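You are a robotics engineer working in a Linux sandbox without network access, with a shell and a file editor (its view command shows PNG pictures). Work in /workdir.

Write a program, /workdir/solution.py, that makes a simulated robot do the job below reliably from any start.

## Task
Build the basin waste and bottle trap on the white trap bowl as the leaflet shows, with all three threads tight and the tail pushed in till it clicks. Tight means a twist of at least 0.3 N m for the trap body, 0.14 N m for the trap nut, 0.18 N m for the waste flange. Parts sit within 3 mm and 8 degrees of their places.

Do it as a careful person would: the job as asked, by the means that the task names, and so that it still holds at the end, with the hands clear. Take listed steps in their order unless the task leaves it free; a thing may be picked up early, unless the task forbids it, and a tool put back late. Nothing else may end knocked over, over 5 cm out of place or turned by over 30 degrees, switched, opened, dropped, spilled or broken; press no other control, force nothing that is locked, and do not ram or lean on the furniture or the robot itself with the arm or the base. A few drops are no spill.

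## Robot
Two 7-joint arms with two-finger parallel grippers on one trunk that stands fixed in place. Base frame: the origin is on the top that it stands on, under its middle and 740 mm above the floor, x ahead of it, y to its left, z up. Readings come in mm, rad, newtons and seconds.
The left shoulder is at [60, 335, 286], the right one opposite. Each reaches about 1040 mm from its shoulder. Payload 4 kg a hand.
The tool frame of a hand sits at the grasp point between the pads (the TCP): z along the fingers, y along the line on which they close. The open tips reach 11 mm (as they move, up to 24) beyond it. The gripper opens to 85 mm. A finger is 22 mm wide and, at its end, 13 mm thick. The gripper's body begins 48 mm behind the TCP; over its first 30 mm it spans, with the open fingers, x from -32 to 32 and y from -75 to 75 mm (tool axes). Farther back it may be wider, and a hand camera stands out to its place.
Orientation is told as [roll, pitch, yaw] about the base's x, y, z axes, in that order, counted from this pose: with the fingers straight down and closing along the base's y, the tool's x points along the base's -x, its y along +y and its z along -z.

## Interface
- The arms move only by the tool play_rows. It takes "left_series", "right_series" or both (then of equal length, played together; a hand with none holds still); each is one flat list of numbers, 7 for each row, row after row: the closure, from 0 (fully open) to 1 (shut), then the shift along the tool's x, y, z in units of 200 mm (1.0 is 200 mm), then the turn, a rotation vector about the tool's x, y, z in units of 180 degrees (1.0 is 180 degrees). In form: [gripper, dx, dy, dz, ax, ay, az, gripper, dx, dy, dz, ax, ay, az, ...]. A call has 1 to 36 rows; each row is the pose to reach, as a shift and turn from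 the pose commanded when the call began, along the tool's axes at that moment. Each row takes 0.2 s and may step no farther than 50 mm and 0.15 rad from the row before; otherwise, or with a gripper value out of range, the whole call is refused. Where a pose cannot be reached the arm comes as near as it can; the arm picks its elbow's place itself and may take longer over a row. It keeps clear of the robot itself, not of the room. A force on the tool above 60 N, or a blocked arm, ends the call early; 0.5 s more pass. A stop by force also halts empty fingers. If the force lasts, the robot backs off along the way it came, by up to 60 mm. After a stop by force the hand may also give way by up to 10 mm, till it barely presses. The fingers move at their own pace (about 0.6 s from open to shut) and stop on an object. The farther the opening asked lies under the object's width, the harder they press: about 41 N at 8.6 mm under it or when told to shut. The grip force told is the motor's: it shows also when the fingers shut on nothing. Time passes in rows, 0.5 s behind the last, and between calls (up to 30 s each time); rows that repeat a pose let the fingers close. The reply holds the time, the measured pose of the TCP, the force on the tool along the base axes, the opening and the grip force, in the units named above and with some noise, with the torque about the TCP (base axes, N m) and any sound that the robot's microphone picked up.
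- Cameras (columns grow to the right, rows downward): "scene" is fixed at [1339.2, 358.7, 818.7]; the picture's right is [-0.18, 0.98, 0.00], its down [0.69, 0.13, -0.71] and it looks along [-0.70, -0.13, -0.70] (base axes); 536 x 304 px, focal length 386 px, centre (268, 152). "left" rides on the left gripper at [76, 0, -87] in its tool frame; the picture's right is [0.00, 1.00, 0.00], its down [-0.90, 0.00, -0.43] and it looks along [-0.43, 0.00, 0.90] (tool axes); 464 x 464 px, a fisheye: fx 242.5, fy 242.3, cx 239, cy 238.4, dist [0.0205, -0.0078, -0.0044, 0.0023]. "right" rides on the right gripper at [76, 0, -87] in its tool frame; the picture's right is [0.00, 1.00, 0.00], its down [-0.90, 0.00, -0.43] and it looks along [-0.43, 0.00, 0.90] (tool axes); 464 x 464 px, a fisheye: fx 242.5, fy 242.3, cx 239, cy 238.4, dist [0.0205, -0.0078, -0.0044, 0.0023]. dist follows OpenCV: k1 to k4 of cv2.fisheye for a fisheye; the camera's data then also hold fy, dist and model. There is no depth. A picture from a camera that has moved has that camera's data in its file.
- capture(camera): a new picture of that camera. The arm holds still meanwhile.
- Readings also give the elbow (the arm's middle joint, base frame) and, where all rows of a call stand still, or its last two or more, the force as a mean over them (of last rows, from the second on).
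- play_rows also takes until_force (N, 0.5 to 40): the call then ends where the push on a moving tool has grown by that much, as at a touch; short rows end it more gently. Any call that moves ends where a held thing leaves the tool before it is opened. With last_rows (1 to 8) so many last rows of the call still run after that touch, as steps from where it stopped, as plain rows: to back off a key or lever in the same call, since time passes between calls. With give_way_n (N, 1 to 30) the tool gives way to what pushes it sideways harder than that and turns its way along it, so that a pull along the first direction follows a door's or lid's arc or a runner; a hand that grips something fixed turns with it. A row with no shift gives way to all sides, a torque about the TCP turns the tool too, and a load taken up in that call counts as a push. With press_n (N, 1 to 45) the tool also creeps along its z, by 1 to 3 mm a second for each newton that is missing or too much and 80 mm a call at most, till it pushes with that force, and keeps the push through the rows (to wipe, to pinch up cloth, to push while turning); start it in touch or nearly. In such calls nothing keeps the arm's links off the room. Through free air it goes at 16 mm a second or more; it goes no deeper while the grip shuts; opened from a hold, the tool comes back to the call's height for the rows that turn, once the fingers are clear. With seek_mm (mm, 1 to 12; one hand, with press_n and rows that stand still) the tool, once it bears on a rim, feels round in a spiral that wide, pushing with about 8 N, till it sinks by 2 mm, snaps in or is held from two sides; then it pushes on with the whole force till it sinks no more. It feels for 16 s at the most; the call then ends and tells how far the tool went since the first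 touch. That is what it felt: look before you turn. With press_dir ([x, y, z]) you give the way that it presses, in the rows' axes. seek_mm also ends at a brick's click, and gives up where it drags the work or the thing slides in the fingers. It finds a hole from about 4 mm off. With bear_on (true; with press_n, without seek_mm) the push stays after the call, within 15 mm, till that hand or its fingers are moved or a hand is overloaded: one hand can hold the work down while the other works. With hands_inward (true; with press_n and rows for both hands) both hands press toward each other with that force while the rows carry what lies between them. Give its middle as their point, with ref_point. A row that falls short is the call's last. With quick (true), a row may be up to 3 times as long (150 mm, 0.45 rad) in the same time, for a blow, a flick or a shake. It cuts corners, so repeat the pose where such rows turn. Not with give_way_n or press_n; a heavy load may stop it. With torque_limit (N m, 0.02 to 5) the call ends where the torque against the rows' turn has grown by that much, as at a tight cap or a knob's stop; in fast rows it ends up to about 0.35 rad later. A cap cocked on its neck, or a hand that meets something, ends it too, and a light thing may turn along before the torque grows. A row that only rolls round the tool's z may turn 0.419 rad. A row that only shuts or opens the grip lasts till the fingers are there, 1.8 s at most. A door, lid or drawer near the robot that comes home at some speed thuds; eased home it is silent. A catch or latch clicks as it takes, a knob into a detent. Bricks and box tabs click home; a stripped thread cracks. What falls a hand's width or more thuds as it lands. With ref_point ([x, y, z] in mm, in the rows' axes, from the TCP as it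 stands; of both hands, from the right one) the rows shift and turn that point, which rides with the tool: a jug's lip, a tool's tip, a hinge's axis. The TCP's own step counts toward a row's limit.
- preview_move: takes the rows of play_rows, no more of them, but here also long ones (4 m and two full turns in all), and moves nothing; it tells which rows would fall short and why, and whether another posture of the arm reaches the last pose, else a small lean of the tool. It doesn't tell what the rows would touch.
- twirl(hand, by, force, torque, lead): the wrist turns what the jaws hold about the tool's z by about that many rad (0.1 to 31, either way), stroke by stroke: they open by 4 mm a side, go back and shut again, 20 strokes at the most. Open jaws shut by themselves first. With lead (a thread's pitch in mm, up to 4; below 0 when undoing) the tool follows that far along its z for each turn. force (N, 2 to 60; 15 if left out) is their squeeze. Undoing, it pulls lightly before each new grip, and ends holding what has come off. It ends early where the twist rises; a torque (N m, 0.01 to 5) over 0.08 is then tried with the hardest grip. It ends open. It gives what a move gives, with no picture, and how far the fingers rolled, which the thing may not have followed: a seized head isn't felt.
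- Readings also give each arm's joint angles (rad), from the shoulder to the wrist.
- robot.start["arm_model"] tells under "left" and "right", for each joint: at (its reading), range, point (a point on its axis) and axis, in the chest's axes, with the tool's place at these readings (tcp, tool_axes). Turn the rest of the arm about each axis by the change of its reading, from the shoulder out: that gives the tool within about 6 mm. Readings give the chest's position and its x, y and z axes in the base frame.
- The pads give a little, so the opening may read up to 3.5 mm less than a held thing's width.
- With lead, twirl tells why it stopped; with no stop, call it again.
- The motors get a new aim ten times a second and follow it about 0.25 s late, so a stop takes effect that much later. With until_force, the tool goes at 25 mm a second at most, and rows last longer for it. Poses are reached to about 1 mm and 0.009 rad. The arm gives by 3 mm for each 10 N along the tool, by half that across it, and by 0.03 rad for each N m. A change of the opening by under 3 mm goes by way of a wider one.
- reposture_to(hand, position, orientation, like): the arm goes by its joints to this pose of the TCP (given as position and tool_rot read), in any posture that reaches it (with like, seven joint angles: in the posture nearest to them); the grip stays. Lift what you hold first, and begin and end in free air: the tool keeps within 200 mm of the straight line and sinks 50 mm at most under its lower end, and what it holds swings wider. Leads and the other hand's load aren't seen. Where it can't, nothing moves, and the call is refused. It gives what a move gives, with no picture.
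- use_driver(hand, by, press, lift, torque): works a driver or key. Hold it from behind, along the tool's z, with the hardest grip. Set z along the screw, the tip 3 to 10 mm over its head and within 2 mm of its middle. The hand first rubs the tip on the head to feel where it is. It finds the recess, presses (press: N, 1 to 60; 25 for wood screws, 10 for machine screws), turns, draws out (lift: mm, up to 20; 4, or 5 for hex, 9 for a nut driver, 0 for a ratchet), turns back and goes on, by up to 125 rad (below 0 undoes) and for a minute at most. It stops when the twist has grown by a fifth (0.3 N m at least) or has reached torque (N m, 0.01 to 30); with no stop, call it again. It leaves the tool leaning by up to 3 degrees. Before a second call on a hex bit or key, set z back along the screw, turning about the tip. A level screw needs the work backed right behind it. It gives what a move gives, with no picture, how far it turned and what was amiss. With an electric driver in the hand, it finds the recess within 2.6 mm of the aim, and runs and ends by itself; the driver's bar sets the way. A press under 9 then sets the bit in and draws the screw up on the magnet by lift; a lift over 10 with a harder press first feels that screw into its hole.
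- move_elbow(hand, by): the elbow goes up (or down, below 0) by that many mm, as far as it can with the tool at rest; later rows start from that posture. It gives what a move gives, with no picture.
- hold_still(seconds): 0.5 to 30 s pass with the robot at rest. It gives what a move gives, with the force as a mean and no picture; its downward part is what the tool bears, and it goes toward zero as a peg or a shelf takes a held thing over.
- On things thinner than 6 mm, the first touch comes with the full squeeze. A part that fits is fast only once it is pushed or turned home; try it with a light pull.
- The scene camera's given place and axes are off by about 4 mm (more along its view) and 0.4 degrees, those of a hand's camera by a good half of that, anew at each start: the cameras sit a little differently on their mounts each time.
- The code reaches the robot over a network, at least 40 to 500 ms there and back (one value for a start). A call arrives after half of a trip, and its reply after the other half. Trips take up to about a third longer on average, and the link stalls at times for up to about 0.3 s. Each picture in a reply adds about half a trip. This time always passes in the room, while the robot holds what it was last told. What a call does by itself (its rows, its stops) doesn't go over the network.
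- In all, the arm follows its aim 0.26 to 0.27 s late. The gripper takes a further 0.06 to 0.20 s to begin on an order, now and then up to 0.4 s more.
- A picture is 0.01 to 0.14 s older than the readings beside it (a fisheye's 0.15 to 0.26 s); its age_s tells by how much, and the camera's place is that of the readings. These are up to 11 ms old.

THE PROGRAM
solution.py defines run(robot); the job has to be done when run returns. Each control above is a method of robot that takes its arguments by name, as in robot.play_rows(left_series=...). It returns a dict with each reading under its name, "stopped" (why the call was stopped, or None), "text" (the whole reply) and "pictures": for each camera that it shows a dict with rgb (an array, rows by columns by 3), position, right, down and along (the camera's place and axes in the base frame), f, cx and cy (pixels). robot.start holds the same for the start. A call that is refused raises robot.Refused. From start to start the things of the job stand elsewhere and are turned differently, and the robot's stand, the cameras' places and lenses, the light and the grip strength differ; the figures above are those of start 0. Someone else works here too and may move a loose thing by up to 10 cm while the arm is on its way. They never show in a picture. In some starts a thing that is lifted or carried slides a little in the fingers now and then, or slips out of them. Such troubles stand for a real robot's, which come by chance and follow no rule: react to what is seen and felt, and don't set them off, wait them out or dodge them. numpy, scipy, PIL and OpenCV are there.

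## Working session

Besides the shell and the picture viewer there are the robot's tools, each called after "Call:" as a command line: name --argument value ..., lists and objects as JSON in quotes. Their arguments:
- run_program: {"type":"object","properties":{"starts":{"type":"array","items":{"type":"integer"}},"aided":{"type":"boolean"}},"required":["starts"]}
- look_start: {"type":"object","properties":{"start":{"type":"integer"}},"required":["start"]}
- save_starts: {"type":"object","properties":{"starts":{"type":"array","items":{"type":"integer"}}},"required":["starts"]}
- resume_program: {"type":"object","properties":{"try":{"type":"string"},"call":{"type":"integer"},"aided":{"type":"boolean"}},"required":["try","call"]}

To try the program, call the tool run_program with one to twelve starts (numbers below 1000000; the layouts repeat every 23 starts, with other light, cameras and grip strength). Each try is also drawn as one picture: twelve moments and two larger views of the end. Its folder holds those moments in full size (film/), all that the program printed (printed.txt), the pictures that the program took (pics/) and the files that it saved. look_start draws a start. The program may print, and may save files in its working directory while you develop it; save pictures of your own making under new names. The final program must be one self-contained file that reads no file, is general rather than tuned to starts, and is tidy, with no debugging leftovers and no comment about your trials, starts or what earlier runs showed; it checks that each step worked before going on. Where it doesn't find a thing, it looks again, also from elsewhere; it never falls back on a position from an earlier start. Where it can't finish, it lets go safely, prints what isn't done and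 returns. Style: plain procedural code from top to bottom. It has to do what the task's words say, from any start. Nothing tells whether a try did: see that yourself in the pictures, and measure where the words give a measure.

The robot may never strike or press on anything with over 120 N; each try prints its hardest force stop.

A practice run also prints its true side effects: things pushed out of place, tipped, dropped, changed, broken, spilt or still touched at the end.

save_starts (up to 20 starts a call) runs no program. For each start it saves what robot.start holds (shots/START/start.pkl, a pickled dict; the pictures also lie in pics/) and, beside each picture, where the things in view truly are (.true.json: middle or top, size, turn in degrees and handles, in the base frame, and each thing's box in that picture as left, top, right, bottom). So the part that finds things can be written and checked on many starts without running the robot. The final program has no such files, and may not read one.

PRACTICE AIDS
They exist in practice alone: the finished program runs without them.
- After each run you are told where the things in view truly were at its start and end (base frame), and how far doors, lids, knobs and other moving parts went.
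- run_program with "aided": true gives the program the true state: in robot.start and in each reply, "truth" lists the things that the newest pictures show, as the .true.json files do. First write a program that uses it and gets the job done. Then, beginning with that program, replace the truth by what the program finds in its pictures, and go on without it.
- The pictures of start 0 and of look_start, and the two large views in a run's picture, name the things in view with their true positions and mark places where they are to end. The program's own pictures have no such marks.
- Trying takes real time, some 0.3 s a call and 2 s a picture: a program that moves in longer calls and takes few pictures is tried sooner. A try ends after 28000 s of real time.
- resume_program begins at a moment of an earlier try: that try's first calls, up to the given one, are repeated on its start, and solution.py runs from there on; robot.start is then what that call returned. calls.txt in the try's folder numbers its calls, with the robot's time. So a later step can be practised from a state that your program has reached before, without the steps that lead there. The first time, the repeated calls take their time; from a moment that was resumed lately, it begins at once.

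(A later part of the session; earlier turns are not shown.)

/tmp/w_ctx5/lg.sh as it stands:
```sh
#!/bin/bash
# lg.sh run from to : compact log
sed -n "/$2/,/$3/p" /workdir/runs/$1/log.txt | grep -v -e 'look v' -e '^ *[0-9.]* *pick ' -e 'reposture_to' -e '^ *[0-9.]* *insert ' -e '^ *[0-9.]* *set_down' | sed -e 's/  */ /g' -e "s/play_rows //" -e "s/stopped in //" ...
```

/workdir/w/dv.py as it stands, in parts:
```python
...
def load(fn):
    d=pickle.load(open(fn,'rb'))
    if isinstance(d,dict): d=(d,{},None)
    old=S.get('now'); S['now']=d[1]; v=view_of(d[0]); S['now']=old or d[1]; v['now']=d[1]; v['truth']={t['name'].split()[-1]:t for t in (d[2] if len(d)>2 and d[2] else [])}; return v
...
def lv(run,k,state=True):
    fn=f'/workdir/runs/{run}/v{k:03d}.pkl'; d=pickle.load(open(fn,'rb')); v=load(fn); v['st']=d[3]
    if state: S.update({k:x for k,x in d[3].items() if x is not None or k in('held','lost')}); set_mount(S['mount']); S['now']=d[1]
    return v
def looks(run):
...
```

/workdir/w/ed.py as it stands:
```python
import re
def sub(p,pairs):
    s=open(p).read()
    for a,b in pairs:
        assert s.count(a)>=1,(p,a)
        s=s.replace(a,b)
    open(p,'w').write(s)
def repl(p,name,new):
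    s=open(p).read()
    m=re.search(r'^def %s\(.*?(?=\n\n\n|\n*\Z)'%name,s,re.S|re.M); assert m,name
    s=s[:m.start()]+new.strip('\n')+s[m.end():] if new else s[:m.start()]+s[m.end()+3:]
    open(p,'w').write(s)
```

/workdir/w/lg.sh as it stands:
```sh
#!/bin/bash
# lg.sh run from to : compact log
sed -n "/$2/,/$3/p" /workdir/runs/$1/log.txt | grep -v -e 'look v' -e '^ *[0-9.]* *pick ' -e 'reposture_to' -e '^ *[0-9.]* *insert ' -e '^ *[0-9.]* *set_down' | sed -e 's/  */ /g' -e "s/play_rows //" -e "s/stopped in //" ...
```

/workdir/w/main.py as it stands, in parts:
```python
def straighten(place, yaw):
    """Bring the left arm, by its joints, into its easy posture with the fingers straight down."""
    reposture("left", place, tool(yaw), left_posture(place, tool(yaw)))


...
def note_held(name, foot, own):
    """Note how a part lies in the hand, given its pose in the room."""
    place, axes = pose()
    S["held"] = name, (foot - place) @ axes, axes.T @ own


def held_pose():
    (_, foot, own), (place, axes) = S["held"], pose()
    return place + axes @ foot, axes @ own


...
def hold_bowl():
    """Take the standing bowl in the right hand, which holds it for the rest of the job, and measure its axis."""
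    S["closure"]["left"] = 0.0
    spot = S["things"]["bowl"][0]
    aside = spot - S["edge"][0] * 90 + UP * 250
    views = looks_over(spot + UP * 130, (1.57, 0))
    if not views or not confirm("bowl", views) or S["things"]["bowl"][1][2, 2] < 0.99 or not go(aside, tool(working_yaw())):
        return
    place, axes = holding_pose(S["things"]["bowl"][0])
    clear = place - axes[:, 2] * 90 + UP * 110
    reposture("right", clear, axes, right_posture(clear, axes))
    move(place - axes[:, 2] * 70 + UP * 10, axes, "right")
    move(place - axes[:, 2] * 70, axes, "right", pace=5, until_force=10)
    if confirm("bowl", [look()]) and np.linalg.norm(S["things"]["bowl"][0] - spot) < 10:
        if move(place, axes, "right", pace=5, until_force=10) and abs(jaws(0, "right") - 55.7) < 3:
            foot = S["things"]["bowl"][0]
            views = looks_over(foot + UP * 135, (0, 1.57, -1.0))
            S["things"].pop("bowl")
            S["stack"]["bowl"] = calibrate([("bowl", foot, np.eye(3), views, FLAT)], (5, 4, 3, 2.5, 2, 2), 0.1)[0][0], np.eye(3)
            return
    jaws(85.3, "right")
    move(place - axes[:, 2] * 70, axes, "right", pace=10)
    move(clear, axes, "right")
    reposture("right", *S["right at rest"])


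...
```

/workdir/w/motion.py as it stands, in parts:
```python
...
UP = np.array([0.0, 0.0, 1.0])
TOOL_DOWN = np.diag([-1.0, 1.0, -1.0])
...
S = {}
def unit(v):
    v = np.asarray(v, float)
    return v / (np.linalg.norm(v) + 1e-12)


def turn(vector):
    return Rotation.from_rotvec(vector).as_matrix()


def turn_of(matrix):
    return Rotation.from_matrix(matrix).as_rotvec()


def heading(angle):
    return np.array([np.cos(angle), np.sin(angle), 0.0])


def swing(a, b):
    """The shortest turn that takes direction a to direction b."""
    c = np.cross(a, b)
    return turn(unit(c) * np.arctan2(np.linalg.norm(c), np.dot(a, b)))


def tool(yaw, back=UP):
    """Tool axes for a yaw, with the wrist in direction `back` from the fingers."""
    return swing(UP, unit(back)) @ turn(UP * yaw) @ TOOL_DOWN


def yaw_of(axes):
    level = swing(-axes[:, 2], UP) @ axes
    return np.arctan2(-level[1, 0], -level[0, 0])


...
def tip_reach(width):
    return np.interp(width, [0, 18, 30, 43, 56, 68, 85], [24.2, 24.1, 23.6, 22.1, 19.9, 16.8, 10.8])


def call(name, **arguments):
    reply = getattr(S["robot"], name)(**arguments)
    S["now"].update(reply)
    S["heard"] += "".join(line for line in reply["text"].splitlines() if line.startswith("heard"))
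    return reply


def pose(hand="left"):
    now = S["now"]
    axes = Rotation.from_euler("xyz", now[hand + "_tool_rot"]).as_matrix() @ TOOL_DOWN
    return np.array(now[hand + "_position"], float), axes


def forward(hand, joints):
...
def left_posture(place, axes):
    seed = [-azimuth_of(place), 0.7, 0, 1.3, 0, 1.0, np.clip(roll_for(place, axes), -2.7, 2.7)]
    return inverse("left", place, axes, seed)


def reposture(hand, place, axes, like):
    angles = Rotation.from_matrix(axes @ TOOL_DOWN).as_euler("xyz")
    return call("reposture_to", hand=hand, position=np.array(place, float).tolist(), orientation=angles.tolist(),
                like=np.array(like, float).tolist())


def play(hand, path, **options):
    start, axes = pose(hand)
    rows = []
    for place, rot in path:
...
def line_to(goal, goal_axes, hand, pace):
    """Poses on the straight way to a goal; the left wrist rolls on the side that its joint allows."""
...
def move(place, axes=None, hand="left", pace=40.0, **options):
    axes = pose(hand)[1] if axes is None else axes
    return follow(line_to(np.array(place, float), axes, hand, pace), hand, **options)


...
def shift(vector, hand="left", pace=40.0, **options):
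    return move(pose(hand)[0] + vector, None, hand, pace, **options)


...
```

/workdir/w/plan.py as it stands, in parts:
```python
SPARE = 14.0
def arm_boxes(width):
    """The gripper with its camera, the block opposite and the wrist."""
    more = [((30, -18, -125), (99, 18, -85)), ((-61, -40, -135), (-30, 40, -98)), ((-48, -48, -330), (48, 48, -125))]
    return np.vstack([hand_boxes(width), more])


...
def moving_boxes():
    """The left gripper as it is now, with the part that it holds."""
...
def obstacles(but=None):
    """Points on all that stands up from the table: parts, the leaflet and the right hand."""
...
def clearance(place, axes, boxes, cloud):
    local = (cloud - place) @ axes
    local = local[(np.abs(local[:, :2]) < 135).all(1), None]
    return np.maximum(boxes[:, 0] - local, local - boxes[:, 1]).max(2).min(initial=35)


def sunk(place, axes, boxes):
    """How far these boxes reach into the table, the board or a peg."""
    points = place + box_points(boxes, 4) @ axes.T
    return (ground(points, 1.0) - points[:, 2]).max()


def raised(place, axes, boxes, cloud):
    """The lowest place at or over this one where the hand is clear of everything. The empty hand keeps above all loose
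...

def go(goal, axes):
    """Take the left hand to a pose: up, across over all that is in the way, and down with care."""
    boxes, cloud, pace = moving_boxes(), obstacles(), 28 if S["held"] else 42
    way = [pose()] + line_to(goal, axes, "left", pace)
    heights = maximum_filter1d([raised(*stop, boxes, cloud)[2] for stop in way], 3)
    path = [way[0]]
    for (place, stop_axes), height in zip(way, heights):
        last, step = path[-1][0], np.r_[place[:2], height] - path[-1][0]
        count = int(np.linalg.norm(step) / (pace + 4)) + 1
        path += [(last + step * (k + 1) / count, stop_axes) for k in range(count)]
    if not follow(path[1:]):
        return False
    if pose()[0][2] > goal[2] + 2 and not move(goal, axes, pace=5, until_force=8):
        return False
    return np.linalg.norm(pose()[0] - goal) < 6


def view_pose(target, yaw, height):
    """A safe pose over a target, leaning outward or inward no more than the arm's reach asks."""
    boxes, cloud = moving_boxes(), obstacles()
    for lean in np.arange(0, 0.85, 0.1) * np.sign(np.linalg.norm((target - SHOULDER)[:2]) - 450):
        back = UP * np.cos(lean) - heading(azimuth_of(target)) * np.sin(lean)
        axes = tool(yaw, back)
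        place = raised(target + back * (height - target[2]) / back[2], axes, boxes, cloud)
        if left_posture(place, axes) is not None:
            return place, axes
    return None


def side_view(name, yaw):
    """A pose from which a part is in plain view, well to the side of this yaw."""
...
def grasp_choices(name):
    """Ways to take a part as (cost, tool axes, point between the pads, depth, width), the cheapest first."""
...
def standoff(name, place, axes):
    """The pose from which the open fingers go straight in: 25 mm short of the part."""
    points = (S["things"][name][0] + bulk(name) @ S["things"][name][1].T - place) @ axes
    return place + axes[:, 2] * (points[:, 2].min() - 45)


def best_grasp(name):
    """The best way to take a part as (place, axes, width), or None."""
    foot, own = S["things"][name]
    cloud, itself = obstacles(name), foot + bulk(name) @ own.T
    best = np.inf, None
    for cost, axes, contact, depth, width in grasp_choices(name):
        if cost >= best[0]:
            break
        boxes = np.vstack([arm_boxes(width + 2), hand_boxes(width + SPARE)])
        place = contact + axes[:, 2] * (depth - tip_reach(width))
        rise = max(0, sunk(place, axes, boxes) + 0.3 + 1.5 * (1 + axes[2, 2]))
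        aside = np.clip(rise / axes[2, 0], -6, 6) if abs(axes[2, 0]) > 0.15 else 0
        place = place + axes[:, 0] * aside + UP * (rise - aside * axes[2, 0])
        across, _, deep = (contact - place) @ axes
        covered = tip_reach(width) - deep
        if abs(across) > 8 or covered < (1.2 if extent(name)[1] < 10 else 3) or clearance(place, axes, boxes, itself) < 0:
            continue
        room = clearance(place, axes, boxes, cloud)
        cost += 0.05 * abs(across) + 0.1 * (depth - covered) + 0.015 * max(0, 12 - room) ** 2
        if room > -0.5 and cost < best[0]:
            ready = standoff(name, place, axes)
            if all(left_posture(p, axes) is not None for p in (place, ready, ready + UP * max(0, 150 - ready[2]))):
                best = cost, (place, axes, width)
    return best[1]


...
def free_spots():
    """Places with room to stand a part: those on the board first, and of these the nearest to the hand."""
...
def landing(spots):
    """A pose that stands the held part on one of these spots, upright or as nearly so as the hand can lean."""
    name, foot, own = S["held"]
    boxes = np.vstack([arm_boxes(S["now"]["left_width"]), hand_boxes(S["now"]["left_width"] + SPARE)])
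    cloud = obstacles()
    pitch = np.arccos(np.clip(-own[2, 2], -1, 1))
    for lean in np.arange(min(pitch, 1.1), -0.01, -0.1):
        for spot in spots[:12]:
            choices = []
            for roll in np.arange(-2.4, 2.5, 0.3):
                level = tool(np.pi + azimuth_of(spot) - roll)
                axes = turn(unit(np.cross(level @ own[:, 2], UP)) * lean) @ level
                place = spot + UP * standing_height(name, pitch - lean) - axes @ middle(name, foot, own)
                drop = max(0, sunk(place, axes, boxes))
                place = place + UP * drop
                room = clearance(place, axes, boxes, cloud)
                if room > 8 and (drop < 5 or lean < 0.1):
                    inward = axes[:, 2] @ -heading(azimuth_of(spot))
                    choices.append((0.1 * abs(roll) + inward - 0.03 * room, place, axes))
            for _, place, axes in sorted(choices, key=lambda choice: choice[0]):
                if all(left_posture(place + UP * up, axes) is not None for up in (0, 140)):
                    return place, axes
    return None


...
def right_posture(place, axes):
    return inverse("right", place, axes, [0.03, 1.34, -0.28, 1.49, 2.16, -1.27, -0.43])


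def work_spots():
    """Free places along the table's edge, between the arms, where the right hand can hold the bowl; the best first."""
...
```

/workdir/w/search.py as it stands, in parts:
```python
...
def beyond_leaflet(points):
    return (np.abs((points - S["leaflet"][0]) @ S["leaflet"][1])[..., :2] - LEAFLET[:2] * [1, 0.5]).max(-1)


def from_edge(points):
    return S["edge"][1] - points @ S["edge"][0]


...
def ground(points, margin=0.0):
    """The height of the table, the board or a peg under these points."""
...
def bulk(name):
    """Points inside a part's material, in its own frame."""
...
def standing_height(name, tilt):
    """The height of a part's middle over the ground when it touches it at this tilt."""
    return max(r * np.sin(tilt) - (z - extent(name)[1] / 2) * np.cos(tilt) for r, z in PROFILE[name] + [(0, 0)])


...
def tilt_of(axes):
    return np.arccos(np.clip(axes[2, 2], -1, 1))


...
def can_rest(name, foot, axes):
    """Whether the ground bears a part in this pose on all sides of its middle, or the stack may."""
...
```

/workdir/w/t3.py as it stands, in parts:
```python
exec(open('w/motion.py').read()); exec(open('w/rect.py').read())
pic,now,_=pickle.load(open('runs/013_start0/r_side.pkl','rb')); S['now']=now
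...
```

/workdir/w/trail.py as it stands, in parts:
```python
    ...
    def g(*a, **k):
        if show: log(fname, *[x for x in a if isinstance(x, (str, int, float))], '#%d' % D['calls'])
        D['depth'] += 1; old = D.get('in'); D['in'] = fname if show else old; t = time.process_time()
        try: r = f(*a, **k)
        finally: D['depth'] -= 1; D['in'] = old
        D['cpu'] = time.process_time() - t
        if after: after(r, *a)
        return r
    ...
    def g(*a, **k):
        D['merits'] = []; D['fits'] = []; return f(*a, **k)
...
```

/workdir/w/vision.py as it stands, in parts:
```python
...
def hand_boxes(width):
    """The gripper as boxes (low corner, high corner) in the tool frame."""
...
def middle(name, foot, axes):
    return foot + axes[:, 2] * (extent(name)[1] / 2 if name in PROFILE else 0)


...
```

View /workdir/w/a.png

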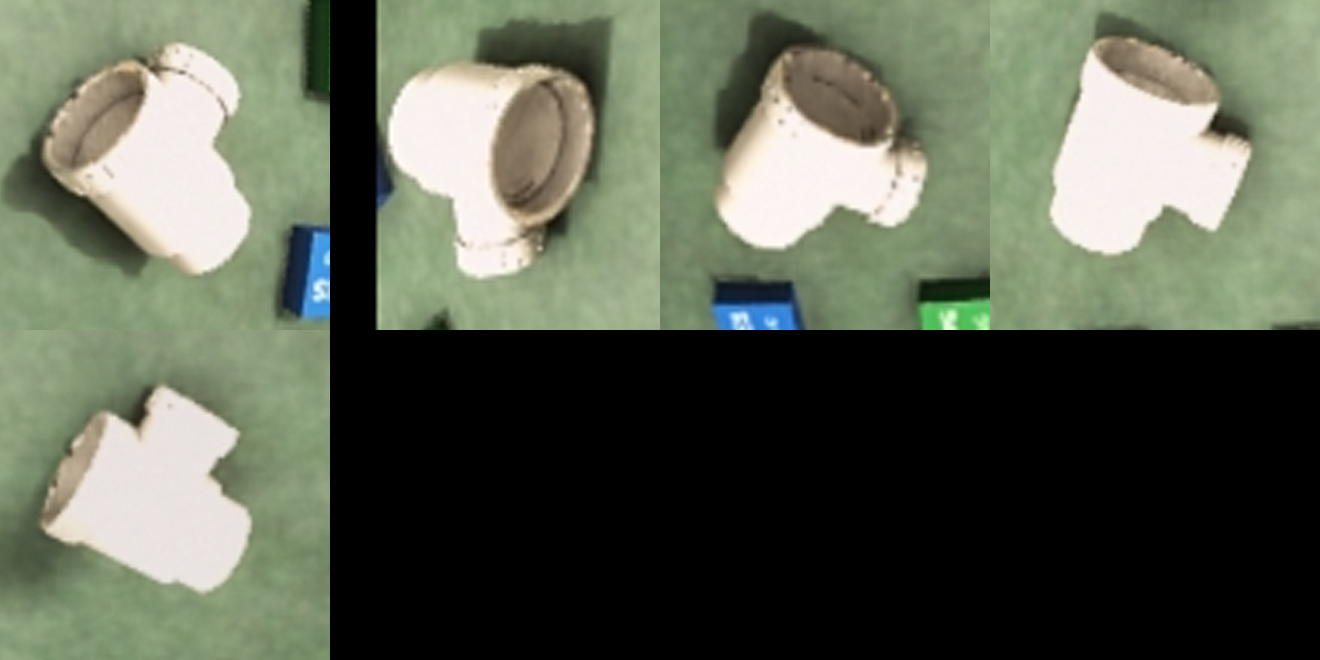

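```bash
cd /workdir; N=12 W=190 w/lg.sh 023_start86 'add body' END; cat > w/t45.py <<'E'
exec(open('w/dv.py').read())
run='023_start86'
k=[k for k,n,_ in looks(run) if n=='body'][1]; lv(run,k); name='body'
print(S['model']['left']['range'])
foot,own=S['things'][name]; print(foot,own.T)
cloud, itself = obstacles(name), foot + bulk(name) @ own.T
for cost, axes, contact, depth, width in grasp_choices(name):
    boxes = np.vstack([arm_boxes(width + 2), hand_boxes(width + SPARE)])
    place = contact + axes[:, 2] * (depth - tip_reach(width))
    rise = max(0, sunk(place, axes, boxes) + 0.3 + 1.5 * (1 + axes[2, 2]))
    if rise>3 or abs(axes[2,1])>.1: continue
    c=clearance(place, axes, boxes, itself)
    if c<-3: continue
    ready=standoff(name,place,axes)
    js=[left_posture(p, axes) for p in (place, ready, ready + UP * max(0, 150 - ready[2]))]
    print('%.1f'%cost,'h%.0f'%((contact-foot)@own[:,2]),'lean %.0f pitch %.0f yaw %.0f'%(np.degrees(np.arccos(-axes[2,2])),np.degrees(np.arccos(-axes[:,2]@own[:,2])),np.degrees(yaw_of(axes))),'self %.1f room %.0f'%(c,clearance(place,axes,boxes,cloud)),[None if j is None else np.round(j[[3,4,5,6]],1).tolist() for j in js])
E
python3 w/t45.py | awk 'NR<12 || NR%3==0' | head -50
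```

```text
 296.3 add body #157
 296.3 grasp body ('[279.0 155.8 35.5]', 'yaw -167 lean 60 w 43')
 313.8 > {'until_force': 8} left [241.3, 148.7, 136.4] F [0.2, 1.2, 0.4] Mz -0.02 -0.03 w 57.3 j [ 0.9 -2.5] the left forearm leant on something, up to 64 N|hardest press of base, trunk or a
 313.8 GO FAILED [241.4 147.0 57.7] at [241.3 148.7 136.4]
 313.8 picked EMPTY
 313.8 hunt body 0 #162
 320.4 > {} left [322.1, 166.1, 210.0] F [-1.1, 0.1, -1.2] Mz -0.01 0.01 w 85.4 j [0.1 1.6] the left forearm leant on something, up to 12 N|hardest press of base, trunk or arm so far: 60 N|s
 321.4 > {} left [322.2, 166.1, 210.0] F [-0.1, 0.5, -1.2] Mz -0.01 0.02 w 85.4 j [0.1 1.6] hardest press of base, trunk or arm so far: 60 N|stops so far: 1 #164
 325.1 > {} left [324.0, 165.5, 209.9] F [-0.3, 0.0, 0.4] Mz 0.03 -0.01 w 85.4 j [0.2 0.1] hardest press of base, trunk or arm so far: 60 N|stops so far: 1 #166
 326.0 > {} left [323.9, 165.5, 210.0] F [0.4, 0.4, 0.2] Mz 0.03 0.01 w 85.4 j [0.2 0.1] hardest press of base, trunk or arm so far: 60 N|stops so far: 1 #167
 329.7 > {} left [321.6, 165.8, 210.0] F [0.3, 0.5, -0.2] Mz -0.02 0.03 w 85.4 j [ 0.5 -1.5] hardest press of base, trunk or arm so far: 60 N|stops so far: 1 #169
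 330.6 > {} left [321.7, 165.9, 210.0] F [-0.2, -0.1, 0.2] Mz 0.02 -0.01 w 85.4 j [ 0.5 -1.5] hardest press of base, trunk or arm so far: 60 N|stops so far: 1 #170
[[-3.05  3.05]
 [-2.2   2.2 ]
 [-3.05  3.05]
 [ 0.03  2.53]
 [-3.05  3.05]
 [-2.04  2.04]
 [-3.05  3.05]]Traceback (most recent call last):
  File "/workdir/w/t45.py", line 5, in <module>
    foot,own=S['things'][name]; print(foot,own.T)
             ~~~~~~~~~~~^^^^^^
KeyError: 'body'
```

```bash
cd /workdir; grep -c -e "leant" -e "hardest press" runs/02[123]_*/log.txt | grep -v ':0'; grep -h "leant" runs/023_start86/log.txt | cut -c100-420; sed -n 160,163p runs/023_start86/calls.txt | cut -c1-200; ls runs/023_start86/film | tr '\n' ' '; grep -h "GO FAILED" runs/023_start86/log.txt; python3 - <<'E'
import pickle,numpy as np
np.set_printoptions(precision=2,suppress=True)
d=pickle.load(open('/workdir/shots/0/start.pkl','rb')); m=d['arm_model']['left']
for a,p,x in zip(m['at'],m['point'],m['axis']): print(round(a,2),np.array(p),np.array(x))
print(m['tcp'])
E
```

```text
runs/023_start86/log.txt:92
0.03 w 57.3 j [ 0.9 -2.5] the left forearm leant on something, up to 64 N|hardest press of base, trunk or arm so far: 60 N|stops so far: 1|stopped in row 1 (left hand): the arm was blocked (forearm on something outside); the commanded pose is now the measured one #162
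0.1 1.6] the left forearm leant on something, up to 12 N|hardest press of base, trunk or arm so far: 60 N|stops so far: 1 #163
0.01 w 57.1 j [ 1.  -2.4] the left forearm leant on something, up to 65 N|hardest press of base, trunk or arm so far: 63 N|stops so far: 2|stopped in row 1 (left hand): the arm was blocked (forearm on something outside); the commanded pose is now the measured one #177
.3 -3.1] left hand out of reach, approached as far as the arm can: row 3 (row 3: joint 4, 7 at its end (1 is at the shoulder); short by 10.0 mm and 0.035 rad)|the left forearm leant on something, up to 6 N|hardest press of base, trunk or arm so far: 63 N|stops so far: 2 #178
 0.0 w 57.5 j [ 0.9 -2.5] the left forearm leant on something, up to 55 N|hardest press of base, trunk or arm so far: 63 N|stops so far: 3|stopped in row 1 (left hand): the arm was blocked (forearm on something outside); the commanded pose is now the measured one #201
-0.1 -0.1] the left forearm leant on something, up to 7 N|hardest press of base, trunk or arm so far: 63 N|stops so far: 3 #202
0.04 w 57.3 j [ 1.  -2.4] the left forearm leant on something, up to 61 N|hardest press of base, trunk or arm so far: 63 N|stops so far: 4|stopped in row 1 (left hand): the arm was blocked (forearm on something outside); the commanded pose is now the measured one #223
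[-0.4 -3.1] left hand out of reach, approached as far as the arm can: row 3 (row 3: joint 4, 7 at its end (1 is at the shoulder); short by 7.0 mm and 0.035 rad)|the left forearm leant on something, up to 7 N|hardest press of base, trunk or arm so far: 63 N|stops so far: 4 #224
160 305.1 s capture
161 311.0 s play_rows
162 313.8 s play_rows
163 320.4 s play_rows
00_0s.png 01_35s.png 02_52s.png 03_104s.png 04_141s.png 05_176s.png 06_224s.png 07_264s.png 08_361s.png 09_465s.png 10_572s.png 11_699s.png  313.8    GO FAILED [241.4 147.0 57.7] at [241.3 148.7 136.4]
 371.8    GO FAILED [241.3 146.7 57.0] at [242.8 148.0 137.3]
 375.8     GO FAILED [430.0 340.0 250.0] at [258.2 163.6 155.1]
 377.6     GO FAILED [600.0 440.0 250.0] at [266.3 168.2 163.2]
 379.5     GO FAILED [730.0 540.0 230.0] at [274.0 172.2 169.8]
 381.0     GO FAILED [760.0 540.0 230.0] at [281.9 176.1 175.4]
 382.5     GO FAILED [640.0 380.0 230.0] at [292.7 182.4 182.7]
 445.6    GO FAILED [240.9 147.0 56.0] at [242.2 148.4 137.3]
 511.6    GO FAILED [241.2 146.9 56.5] at [242.9 147.5 137.0]
 515.7     GO FAILED [430.0 340.0 250.0] at [259.0 162.9 153.3]
 517.5     GO FAILED [600.0 440.0 250.0] at [267.6 168.6 162.5]
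 519.3     GO FAILED [730.0 540.0 230.0] at [275.7 172.5 169.3]
 520.7     GO FAILED [760.0 540.0 230.0] at [282.9 176.1 175.2]
 522.3     GO FAILED [640.0 380.0 230.0] at [292.9 181.4 183.0]
 582.9    GO FAILED [241.3 146.7 56.2] at [253.6 147.2 76.5]
 632.8    GO FAILED [241.3 146.7 57.3] at [248.3 146.8 95.5]
 634.6     GO FAILED [430.0 340.0 250.0] at [254.9 151.5 119.4]
 636.7     GO FAILED [600.0 440.0 250.0] at [262.0 156.1 132.8]
 638.5     GO FAILED [730.0 540.0 230.0] at [269.3 159.8 141.3]
 640.0     GO FAILED [760.0 540.0 230.0] at [277.7 164.1 149.9]
 641.4     GO FAILED [640.0 380.0 230.0] at [289.5 168.9 157.7]
-0.08 [  60.   330.  -128.3] [ 0.  0. -1.]
0.17 [ 59.5 335.4   0. ] [-0.08  1.    0.  ]
0.44 [ 93.6 344.7 207.5] [0.16 0.01 0.99]
1.63 [131.4 342.1 414.6] [-0.49  0.87  0.07]
-0.07 [310.3 439.9 371. ] [ 0.84  0.5  -0.21]
1.36 [399.8 492.2 349.1] [-0.51  0.86  0.  ]
-2.61 [399.8 492.1 181.6] [-0.  0. -1.]
[399.8, 492.1, 39.6]
```

View /workdir/runs/023_start86/film.png

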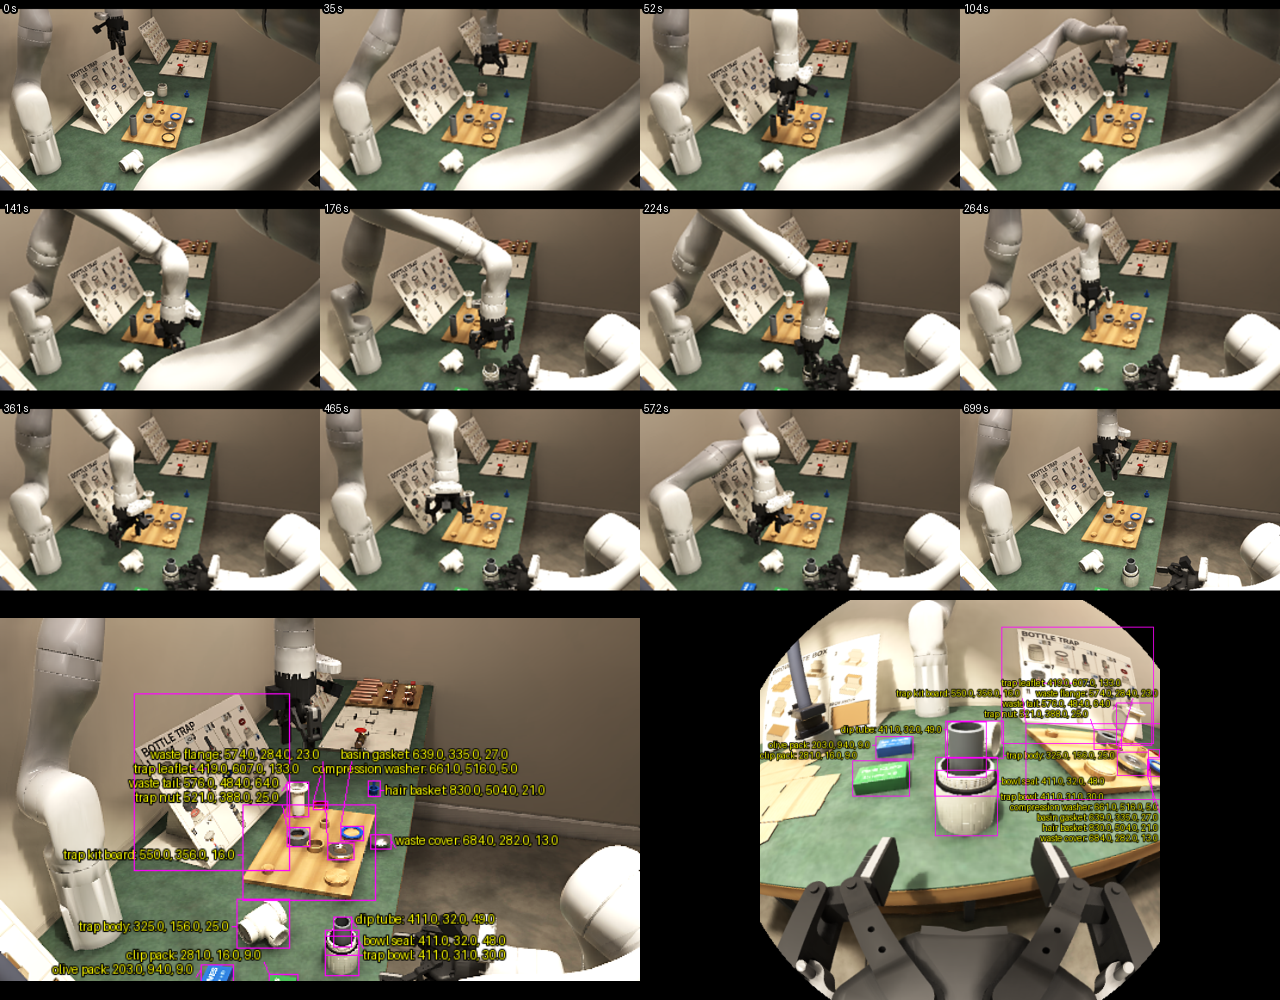

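```bash
cd /workdir; mkdir -p /tmp/w_ctx6 && cp w/{motion,shapes,vision,search,plan,main,trail}.py /tmp/w_ctx6/; cat > /tmp/e.py <<'E'
exec(open('w/ed.py').read())
repl('w/motion.py','line_to','''def rows_between(first, second, pace):
    """How many rows it takes from one pose to another."""
    return max(np.linalg.norm(second[0] - first[0]) / pace, np.linalg.norm(turn_of(second[1] @ first[1].T)) / 0.138)


def between(first, second, pace):
    """Even steps on the straight way from one pose to another."""
    count, spin = int(rows_between(first, second, pace)) + 1, turn_of(second[1] @ first[1].T)
    return [(first[0] + k * (second[0] - first[0]), turn(spin * k) @ first[1]) for k in np.arange(1, count + 1) / count]
''')
sub('w/motion.py',[('follow(line_to(np.array(place, float), axes, hand, pace), hand, **options)','follow(between(pose(hand), (np.array(place, float), axes), pace), hand, **options)')])
repl('w/motion.py','reposture','''def reposture(hand, place, axes, like):
    """Take an arm to a pose by its joints. Tells whether it went."""
    angles = Rotation.from_matrix(axes @ TOOL_DOWN).as_euler("xyz")
    try:
        return like is not None and not call("reposture_to", hand=hand, position=np.array(place, float).tolist(),
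                                             orientation=angles.tolist(), like=np.array(like, float).tolist())["stopped"]
    except S["robot"].Refused:
        return False
''')
sub('w/plan.py',[
('''def go(goal, axes):
    """Take the left hand to a pose: up, across over all that is in the way, and down with care."""
    boxes, cloud, pace = moving_boxes(), obstacles(), 28 if S["held"] else 42
    way = [pose()] + line_to(goal, axes, "left", pace)
    heights = maximum_filter1d([raised(*stop, boxes, cloud)[2] for stop in way], 3)
    path = [way[0]]
    for (place, stop_axes), height in zip(way, heights):
        last, step = path[-1][0], np.r_[place[:2], height] - path[-1][0]
        count = int(np.linalg.norm(step) / (pace + 4)) + 1
        path += [(last + step * (k + 1) / count, stop_axes) for k in range(count)]
''','''def strain(place, axes):
    """How near a pose takes the left arm to the ends of its joints. It is infinite where the pose is out of reach or
    takes the wrist back among the robot's own stand or low over the leaflet."""
    wrist = place - axes[:, 2] * 310
    if wrist[0] < 220 or wrist[2] < 340 and beyond_leaflet(wrist) < 70:
        return np.inf
    joints = left_posture(place, axes)
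    if joints is None:
        return np.inf
    return 3 * (np.maximum(0, np.abs(joints[3:]) - [2.35, 2.2, 1.7, 2.2]) ** 2).sum()


def way_to(goal, axes, pace):
    """Poses on the straight way to a goal, on which the hand turns as it would if each joint went there evenly."""
    way, joints, last = [pose()], np.array(S["now"]["left_joint angles"]), left_posture(goal, axes)
    if last is None:
        return []
    fine = [(way[0][0] + k * (goal - way[0][0]), forward("left", joints + k * (last - joints))[1])
            for k in np.linspace(0, 1, 200)[1:-1]] + [(goal, axes)]
    for here, ahead in zip(fine, fine[1:]):
        if rows_between(way[-1], ahead, pace) > 1:
            way.append(here)
    return way + [(goal, axes)]


def go(goal, axes):
    """Take the left hand to a pose: up, across over all that is in the way, and down with care."""
    boxes, cloud, pace = moving_boxes(), obstacles(), 28 if S["held"] else 42
    way = way_to(goal, axes, pace)
    if not way:
        return False
    heights = maximum_filter1d([raised(*stop, boxes, cloud)[2] for stop in way], 3)
    path = [way[0]]
    for (place, stop_axes), height in zip(way, heights):
        path += between(path[-1], (np.r_[place[:2], height], stop_axes), pace + 4)
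'''),
('''        if left_posture(place, axes) is not None:
            return place, axes
    return None


def side_view''','''        if strain(place, axes) < np.inf:
            return place, axes
    return None


def side_view'''),
('''            if all(left_posture(p, axes) is not None for p in (place, ready, ready + UP * max(0, 150 - ready[2]))):
                best = cost, (place, axes, width)
''','''            cost += max(strain(p, axes) for p in (place, ready, ready + UP * max(0, 150 - ready[2])))
            if cost < best[0]:
                best = cost, (place, axes, width)
'''),
('np.arange(min(pitch, 1.1), -0.01, -0.1)','np.arange(min(pitch, 1.4), -0.01, -0.1)'),
('if all(left_posture(place + UP * up, axes) is not None for up in (0, 140)):','if all(strain(place + UP * up, axes) < 0.3 for up in (0, 140)):'),
])
sub('w/main.py',[
('''    reposture("right", clear, axes, right_posture(clear, axes))
    move(place''','''    if not reposture("right", clear, axes, right_posture(clear, axes)):
        return
    move(place'''),
])
E
python3 /tmp/e.py; cat > w/t46.py <<'E'
# random lying parts: grasp -> landing -> path feasibility by tracking IK
exec(open('w/dv.py').read())
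def track(path,q):
    lim=np.array(S['model']['left']['range'])+[.02,-.02]; worst=0; wr=1e9
    for p,R in path:
        for _ in range(6):
            f,r,J=forward('left',q); e=np.r_[(p-f)/300,turn_of(R@r.T)]
            free=np.ones(7)
            for _ in range(2):
                Jf=J*free; st=Jf.T@np.linalg.solve(Jf@Jf.T+1e-4*np.eye(6),e); free*=((q+st>lim[:,0])&(q+st<lim[:,1]))
            q=np.clip(q+st,lim[:,0],lim[:,1])
        worst=max(worst,np.linalg.norm(e)); wr=min(wr,(p-R[:,2]*310)[0])
    return q,worst,wr
def setpose(p,R,q):
    S['now']=dict(S['now'],left_position=list(p),left_tool_rot=list(Rotation.from_matrix(R@TOOL_DOWN).as_euler('xyz'))); S['now']['left_joint angles']=list(q)
REC=[]
def follow(path,hand='left',**o):
    q,w,wr=track(path,np.array(S['now']['left_joint angles'])); REC.append((w,wr,len(path),max(rows_between(a,b,49) for a,b in zip([pose()]+path,path)))); setpose(*path[-1],q); return True
run=sys.argv[1]; rng=np.random.default_rng(int(sys.argv[2])); L=looks(run); S['table']=pickle.load(open(f'runs/{run}/table.pkl','rb'))
if __name__=='__main__':
  for it in range(int(sys.argv[3])):
    name=rng.choice(sys.argv[4:]); k=[k for k,n,_ in L if n==name][0]; lv(run,k); S['held']=None; S['closure']=dict(left=0,right=1); S['things'].pop(name,None); REC.clear()
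    while 1:
        c=np.array([rng.uniform(290,650),rng.uniform(0,330),0]); tilt=np.radians({'tail':82,'basket':82}.get(name,90)); a=rng.uniform(-np.pi,np.pi)
        own=swing(UP,heading(a)*np.sin(tilt)+UP*np.cos(tilt))
        if name=='body': own=np.stack([np.cross(UP,own[:,2])*rng.choice([-1,1]),UP*0,own[:,2]],1); own[:,1]=np.cross(own[:,2],own[:,0])
        foot=c+UP*(standing_height(name,tilt)+ground(c))-middle(name,0,own); P=foot+bulk(name)@own.T
        if from_edge(c)>30 and (P[:,2]-ground(P)).min()>-1 and cKDTree(obstacles()).query(P)[0].min()>3 and can_rest(name,foot,own): break
    S['things'][name]=foot,own; t0=time.time(); g=best_grasp(name); s='%s (%.0f,%.0f) @%4.0f '%(name,c[0],c[1],np.degrees(a))
    if not g: print(s,'NO GRASP'); continue
    go(standoff(name,*g[:2]),g[1]); move(g[0],g[1]); S['now']['left_width']=g[2]; note_held(name,*S['things'].pop(name)); shift(30*unit(UP-g[1][:,2]))
    pitch=np.degrees(np.arccos(-S['held'][2][2,2])); s+='lean %.0f pitch %.0f '%(np.degrees(np.arccos(-g[1][2,2])),pitch)
    f=landing(work_spots() if name=='bowl' else free_spots())
    if not f: print(s,'NO LANDING'); continue
    go(f[0]+UP*25,f[1]); s+='-> (%.0f,%.0f) rest tilt %.0f'%(f[0][0],f[0][1],np.degrees(tilt_of(held_pose()[1])))
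    S['held']=None; go(np.array([480.0, 300, 300]), tool(np.pi))
    print(s,'err',' '.join('%.2f'%r[0] for r in REC),'wx %.0f'%min(r[1] for r in REC),'step %.2f'%max(r[3] for r in REC),'j3 %.1f'%S['now']['left_joint angles'][2],'t%.0f'%(time.time()-t0))
E
(timeout 500 python3 w/t46.py 023_start91 1 22 bowl tube body tail basket > /tmp/a0.txt 2>&1 & timeout 500 python3 w/t46.py 023_start87 2 22 bowl tube body tail basket > /tmp/a1.txt 2>&1; wait); cat /tmp/a0.txt /tmp/a1.txt | sed 's/0\.00/0/g' | sort
```

```text
basket (304,232) @ -16 lean 44 pitch 38 -> (443,263) rest tilt 0 err 0 0 0 0 0 0 0 wx 309 step 1.00 j3 -0.3 t1
basket (313,272) @-121 lean 37 pitch 48 -> (442,281) rest tilt 0 err 0 0 0 0 0 0 0 wx 261 step 1.00 j3 -0.0 t2
basket (373,278) @ -40 lean 46 pitch 38 -> (437,283) rest tilt 0 err 0 0 0 0 0 0 0 wx 299 step 1.00 j3 -0.3 t3
basket (435,97) @ 125 lean 34 pitch 48 -> (454,248) rest tilt 0 err 0 0 0 0 0 0 0 wx 258 step 1.00 j3 0.3 t3
basket (448,294) @  41 lean 44 pitch 38 -> (471,309) rest tilt 0 err 0 0 0 0 0 0 0 wx 308 step 1.00 j3 0.3 t1
basket (459,194) @  46 lean 44 pitch 38 -> (454,236) rest tilt 0 err 0 0 0 0 0 0 0 wx 275 step 1.00 j3 0.3 t2
basket (466,205) @   1 lean 34 pitch 48 -> (456,249) rest tilt 0 err 0 0 0 0 0 0 0 wx 302 step 1.00 j3 -0.3 t2
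basket (501,277) @  82 lean 34 pitch 48 -> (485,308) rest tilt 0 err 0 0 0 0 0 0 0 wx 307 step 1.00 j3 -0.3 t2
basket (506,240) @-112 lean 39 pitch 43 -> (454,234) rest tilt 0 err 0 0 0 0 0 0 0 wx 264 step 1.00 j3 0.6 t3
basket (602,262) @-161 lean 44 pitch 38 -> (561,264) rest tilt 0 err 0 0 0 0 0 0 0 wx 352 step 0.99 j3 0.4 t2
basket (609,218) @ -92 lean 44 pitch 38 -> (559,271) rest tilt 0 err 0 0 0 0 0 0 0 wx 369 step 1.00 j3 0.0 t1
body (299,222) @ 151 lean 31 pitch 81 -> (454,320) rest tilt 1 err 0 0 0 0 0 0 0 wx 226 step 1.00 j3 0.4 t4
body (363,94) @ -67 lean 20 pitch 76 -> (512,265) rest tilt 11 err 0 0 0 0 0 0 0 wx 296 step 1.00 j3 0.6 t12
body (436,170) @  34 lean 52 pitch 38 -> (457,248) rest tilt 0 err 0 0 0 0 0 0 0 wx 328 step 1.00 j3 0.2 t2
body (458,270) @-138 lean 53 pitch 38 -> (444,263) rest tilt 0 err 0 0 0 0 0 0 0 wx 258 step 1.00 j3 0.7 t2
body (472,318) @ -98 lean 52 pitch 38 -> (458,262) rest tilt 0 err 0 0 0 0 0 0 0 wx 324 step 1.00 j3 0.1 t2
body (474,294) @  99 lean 23 pitch 67 -> (454,320) rest tilt 0 err 0 0 0 0 0 0 0 wx 241 step 1.00 j3 0.7 t3
body (484,109) @ 104 lean 49 pitch 43 -> (471,264) rest tilt 0 err 0 0 0 0 0 0 0 wx 295 step 1.00 j3 0.4 t2
body (580,272) @  17 lean 27 pitch 67 -> (542,263) rest tilt 0 err 0 0 0 0 0 0 0 wx 288 step 1.00 j3 0.6 t5
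bowl (316,85) @  95 lean 53 pitch 38 -> (403,29) rest tilt 0 err 0 0 0 0 0 0 0 wx 221 step 1.00 j3 0.6 t1
bowl (382,205) @ -41 lean 42 pitch 48 -> (405,37) rest tilt 0 err 0 0 0 0 0 0 0 wx 284 step 1.00 j3 -0.1 t2
bowl (433,2) @ -86 lean 33 pitch 57 -> (407,39) rest tilt 0 err 0 0 0 0 0 0 0 wx 341 step 0.99 j3 0.2 t2
bowl (465,324) @ 166 lean 16 pitch 86 -> (405,26) rest tilt 23 err 0 0 0 0 0 0 0 wx 238 step 1.00 j3 0.4 t6
bowl (466,70) @-132 lean 52 pitch 38 -> (406,36) rest tilt 0 err 0 0 0 0 0 0 0 wx 258 step 1.00 j3 -0.0 t1
bowl (478,71) @-144 lean 47 pitch 43 -> (408,38) rest tilt 0 err 0 0 0 0 0 0 0 wx 246 step 1.00 j3 0.3 t1
tail (335,242) @-112 lean 44 pitch 38 -> (443,277) rest tilt 0 err 0 0 0 0 0 0 0 wx 224 step 1.00 j3 -0.5 t2
tail (420,212) @ -43 lean 39 pitch 43 -> (457,263) rest tilt 0 err 0 0 0 0 0 0 0 wx 309 step 0.99 j3 -0.5 t2
tail (422,173) @-178 lean 20 pitch 62 -> (441,244) rest tilt 0 err 0 0 0 0 0 0 0 wx 258 step 1.00 j3 0.0 t2
tail (451,105) @-162 lean 27 pitch 105 -> (442,246) rest tilt 36 err 0 0 0 0 0 0 0 wx 249 step 1.00 j3 -0.2 t14
tail (464,295) @ -28 lean 34 pitch 48 -> (501,293) rest tilt 0 err 0 0 0 0 0 0 0 wx 327 step 1.00 j3 -0.4 t2
tail (472,259) @ -74 lean 44 pitch 38 -> (458,262) rest tilt 0 err 0 0 0 0 0 0 0 wx 324 step 1.00 j3 -0.5 t2
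tail (511,94) @ 147 lean 37 pitch 57 -> (449,232) rest tilt 0 err 0 0 0 0 0 0 0 wx 222 step 1.00 j3 -0.0 t4
tube (310,91) @  57 lean 47 pitch 43 -> (443,262) rest tilt 0 err 0 0 0 0 0 0 0 wx 296 step 0.99 j3 0.4 t3
tube (329,34) @-107 lean 16 pitch 86 -> (459,248) rest tilt 11 err 0 0 0 0 0.02 0 0 wx 221 step 1.00 j3 -0.3 t7
tube (332,206) @ 100 lean 33 pitch 57 -> (455,278) rest tilt 0 err 0 0 0 0 0 0 0 wx 243 step 1.00 j3 0.6 t1
tube (343,69) @ -21 lean 20 pitch 110 -> (467,238) rest tilt 30 err 0 0 0 0 0 0 0 wx 250 step 1.00 j3 -0.2 t3
tube (344,143) @  61 lean 37 pitch 53 -> (441,248) rest tilt 0 err 0 0 0 0 0 0 0 wx 253 step 1.00 j3 0.7 t2
tube (361,57) @-115  NO GRASP
tube (363,87) @  90 lean 23 pitch 67 -> (470,263) rest tilt 0 err 0 0 0 0 0 0 0 wx 232 step 1.00 j3 1.0 t2
tube (445,286) @  48 lean 47 pitch 43 -> (472,336) rest tilt 0 err 0 0 0 0 0 0 0 wx 299 step 1.00 j3 0.2 t1
tube (478,102) @ -38 lean 16 pitch 95 -> (473,275) rest tilt 15 err 0 0 0 0 1.61 1.39 4.79 wx 224 step 0.99 j3 -1.5 t3
tube (493,254) @-157 lean 37 pitch 53 -> (455,234) rest tilt 0 err 0 0 0 0 0 0 0 wx 240 step 1.00 j3 2.0 t2
tube (498,321) @  99 lean 18 pitch 72 -> (467,347) rest tilt 0 err 0 0 0 0 0 0 0 wx 262 step 1.00 j3 2.0 t2
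tube (598,284) @ 136 lean 28 pitch 62 -> (500,278) rest tilt 0 err 0 0 0 0 0 0 0 wx 279 step 1.00 j3 1.0 t2
```

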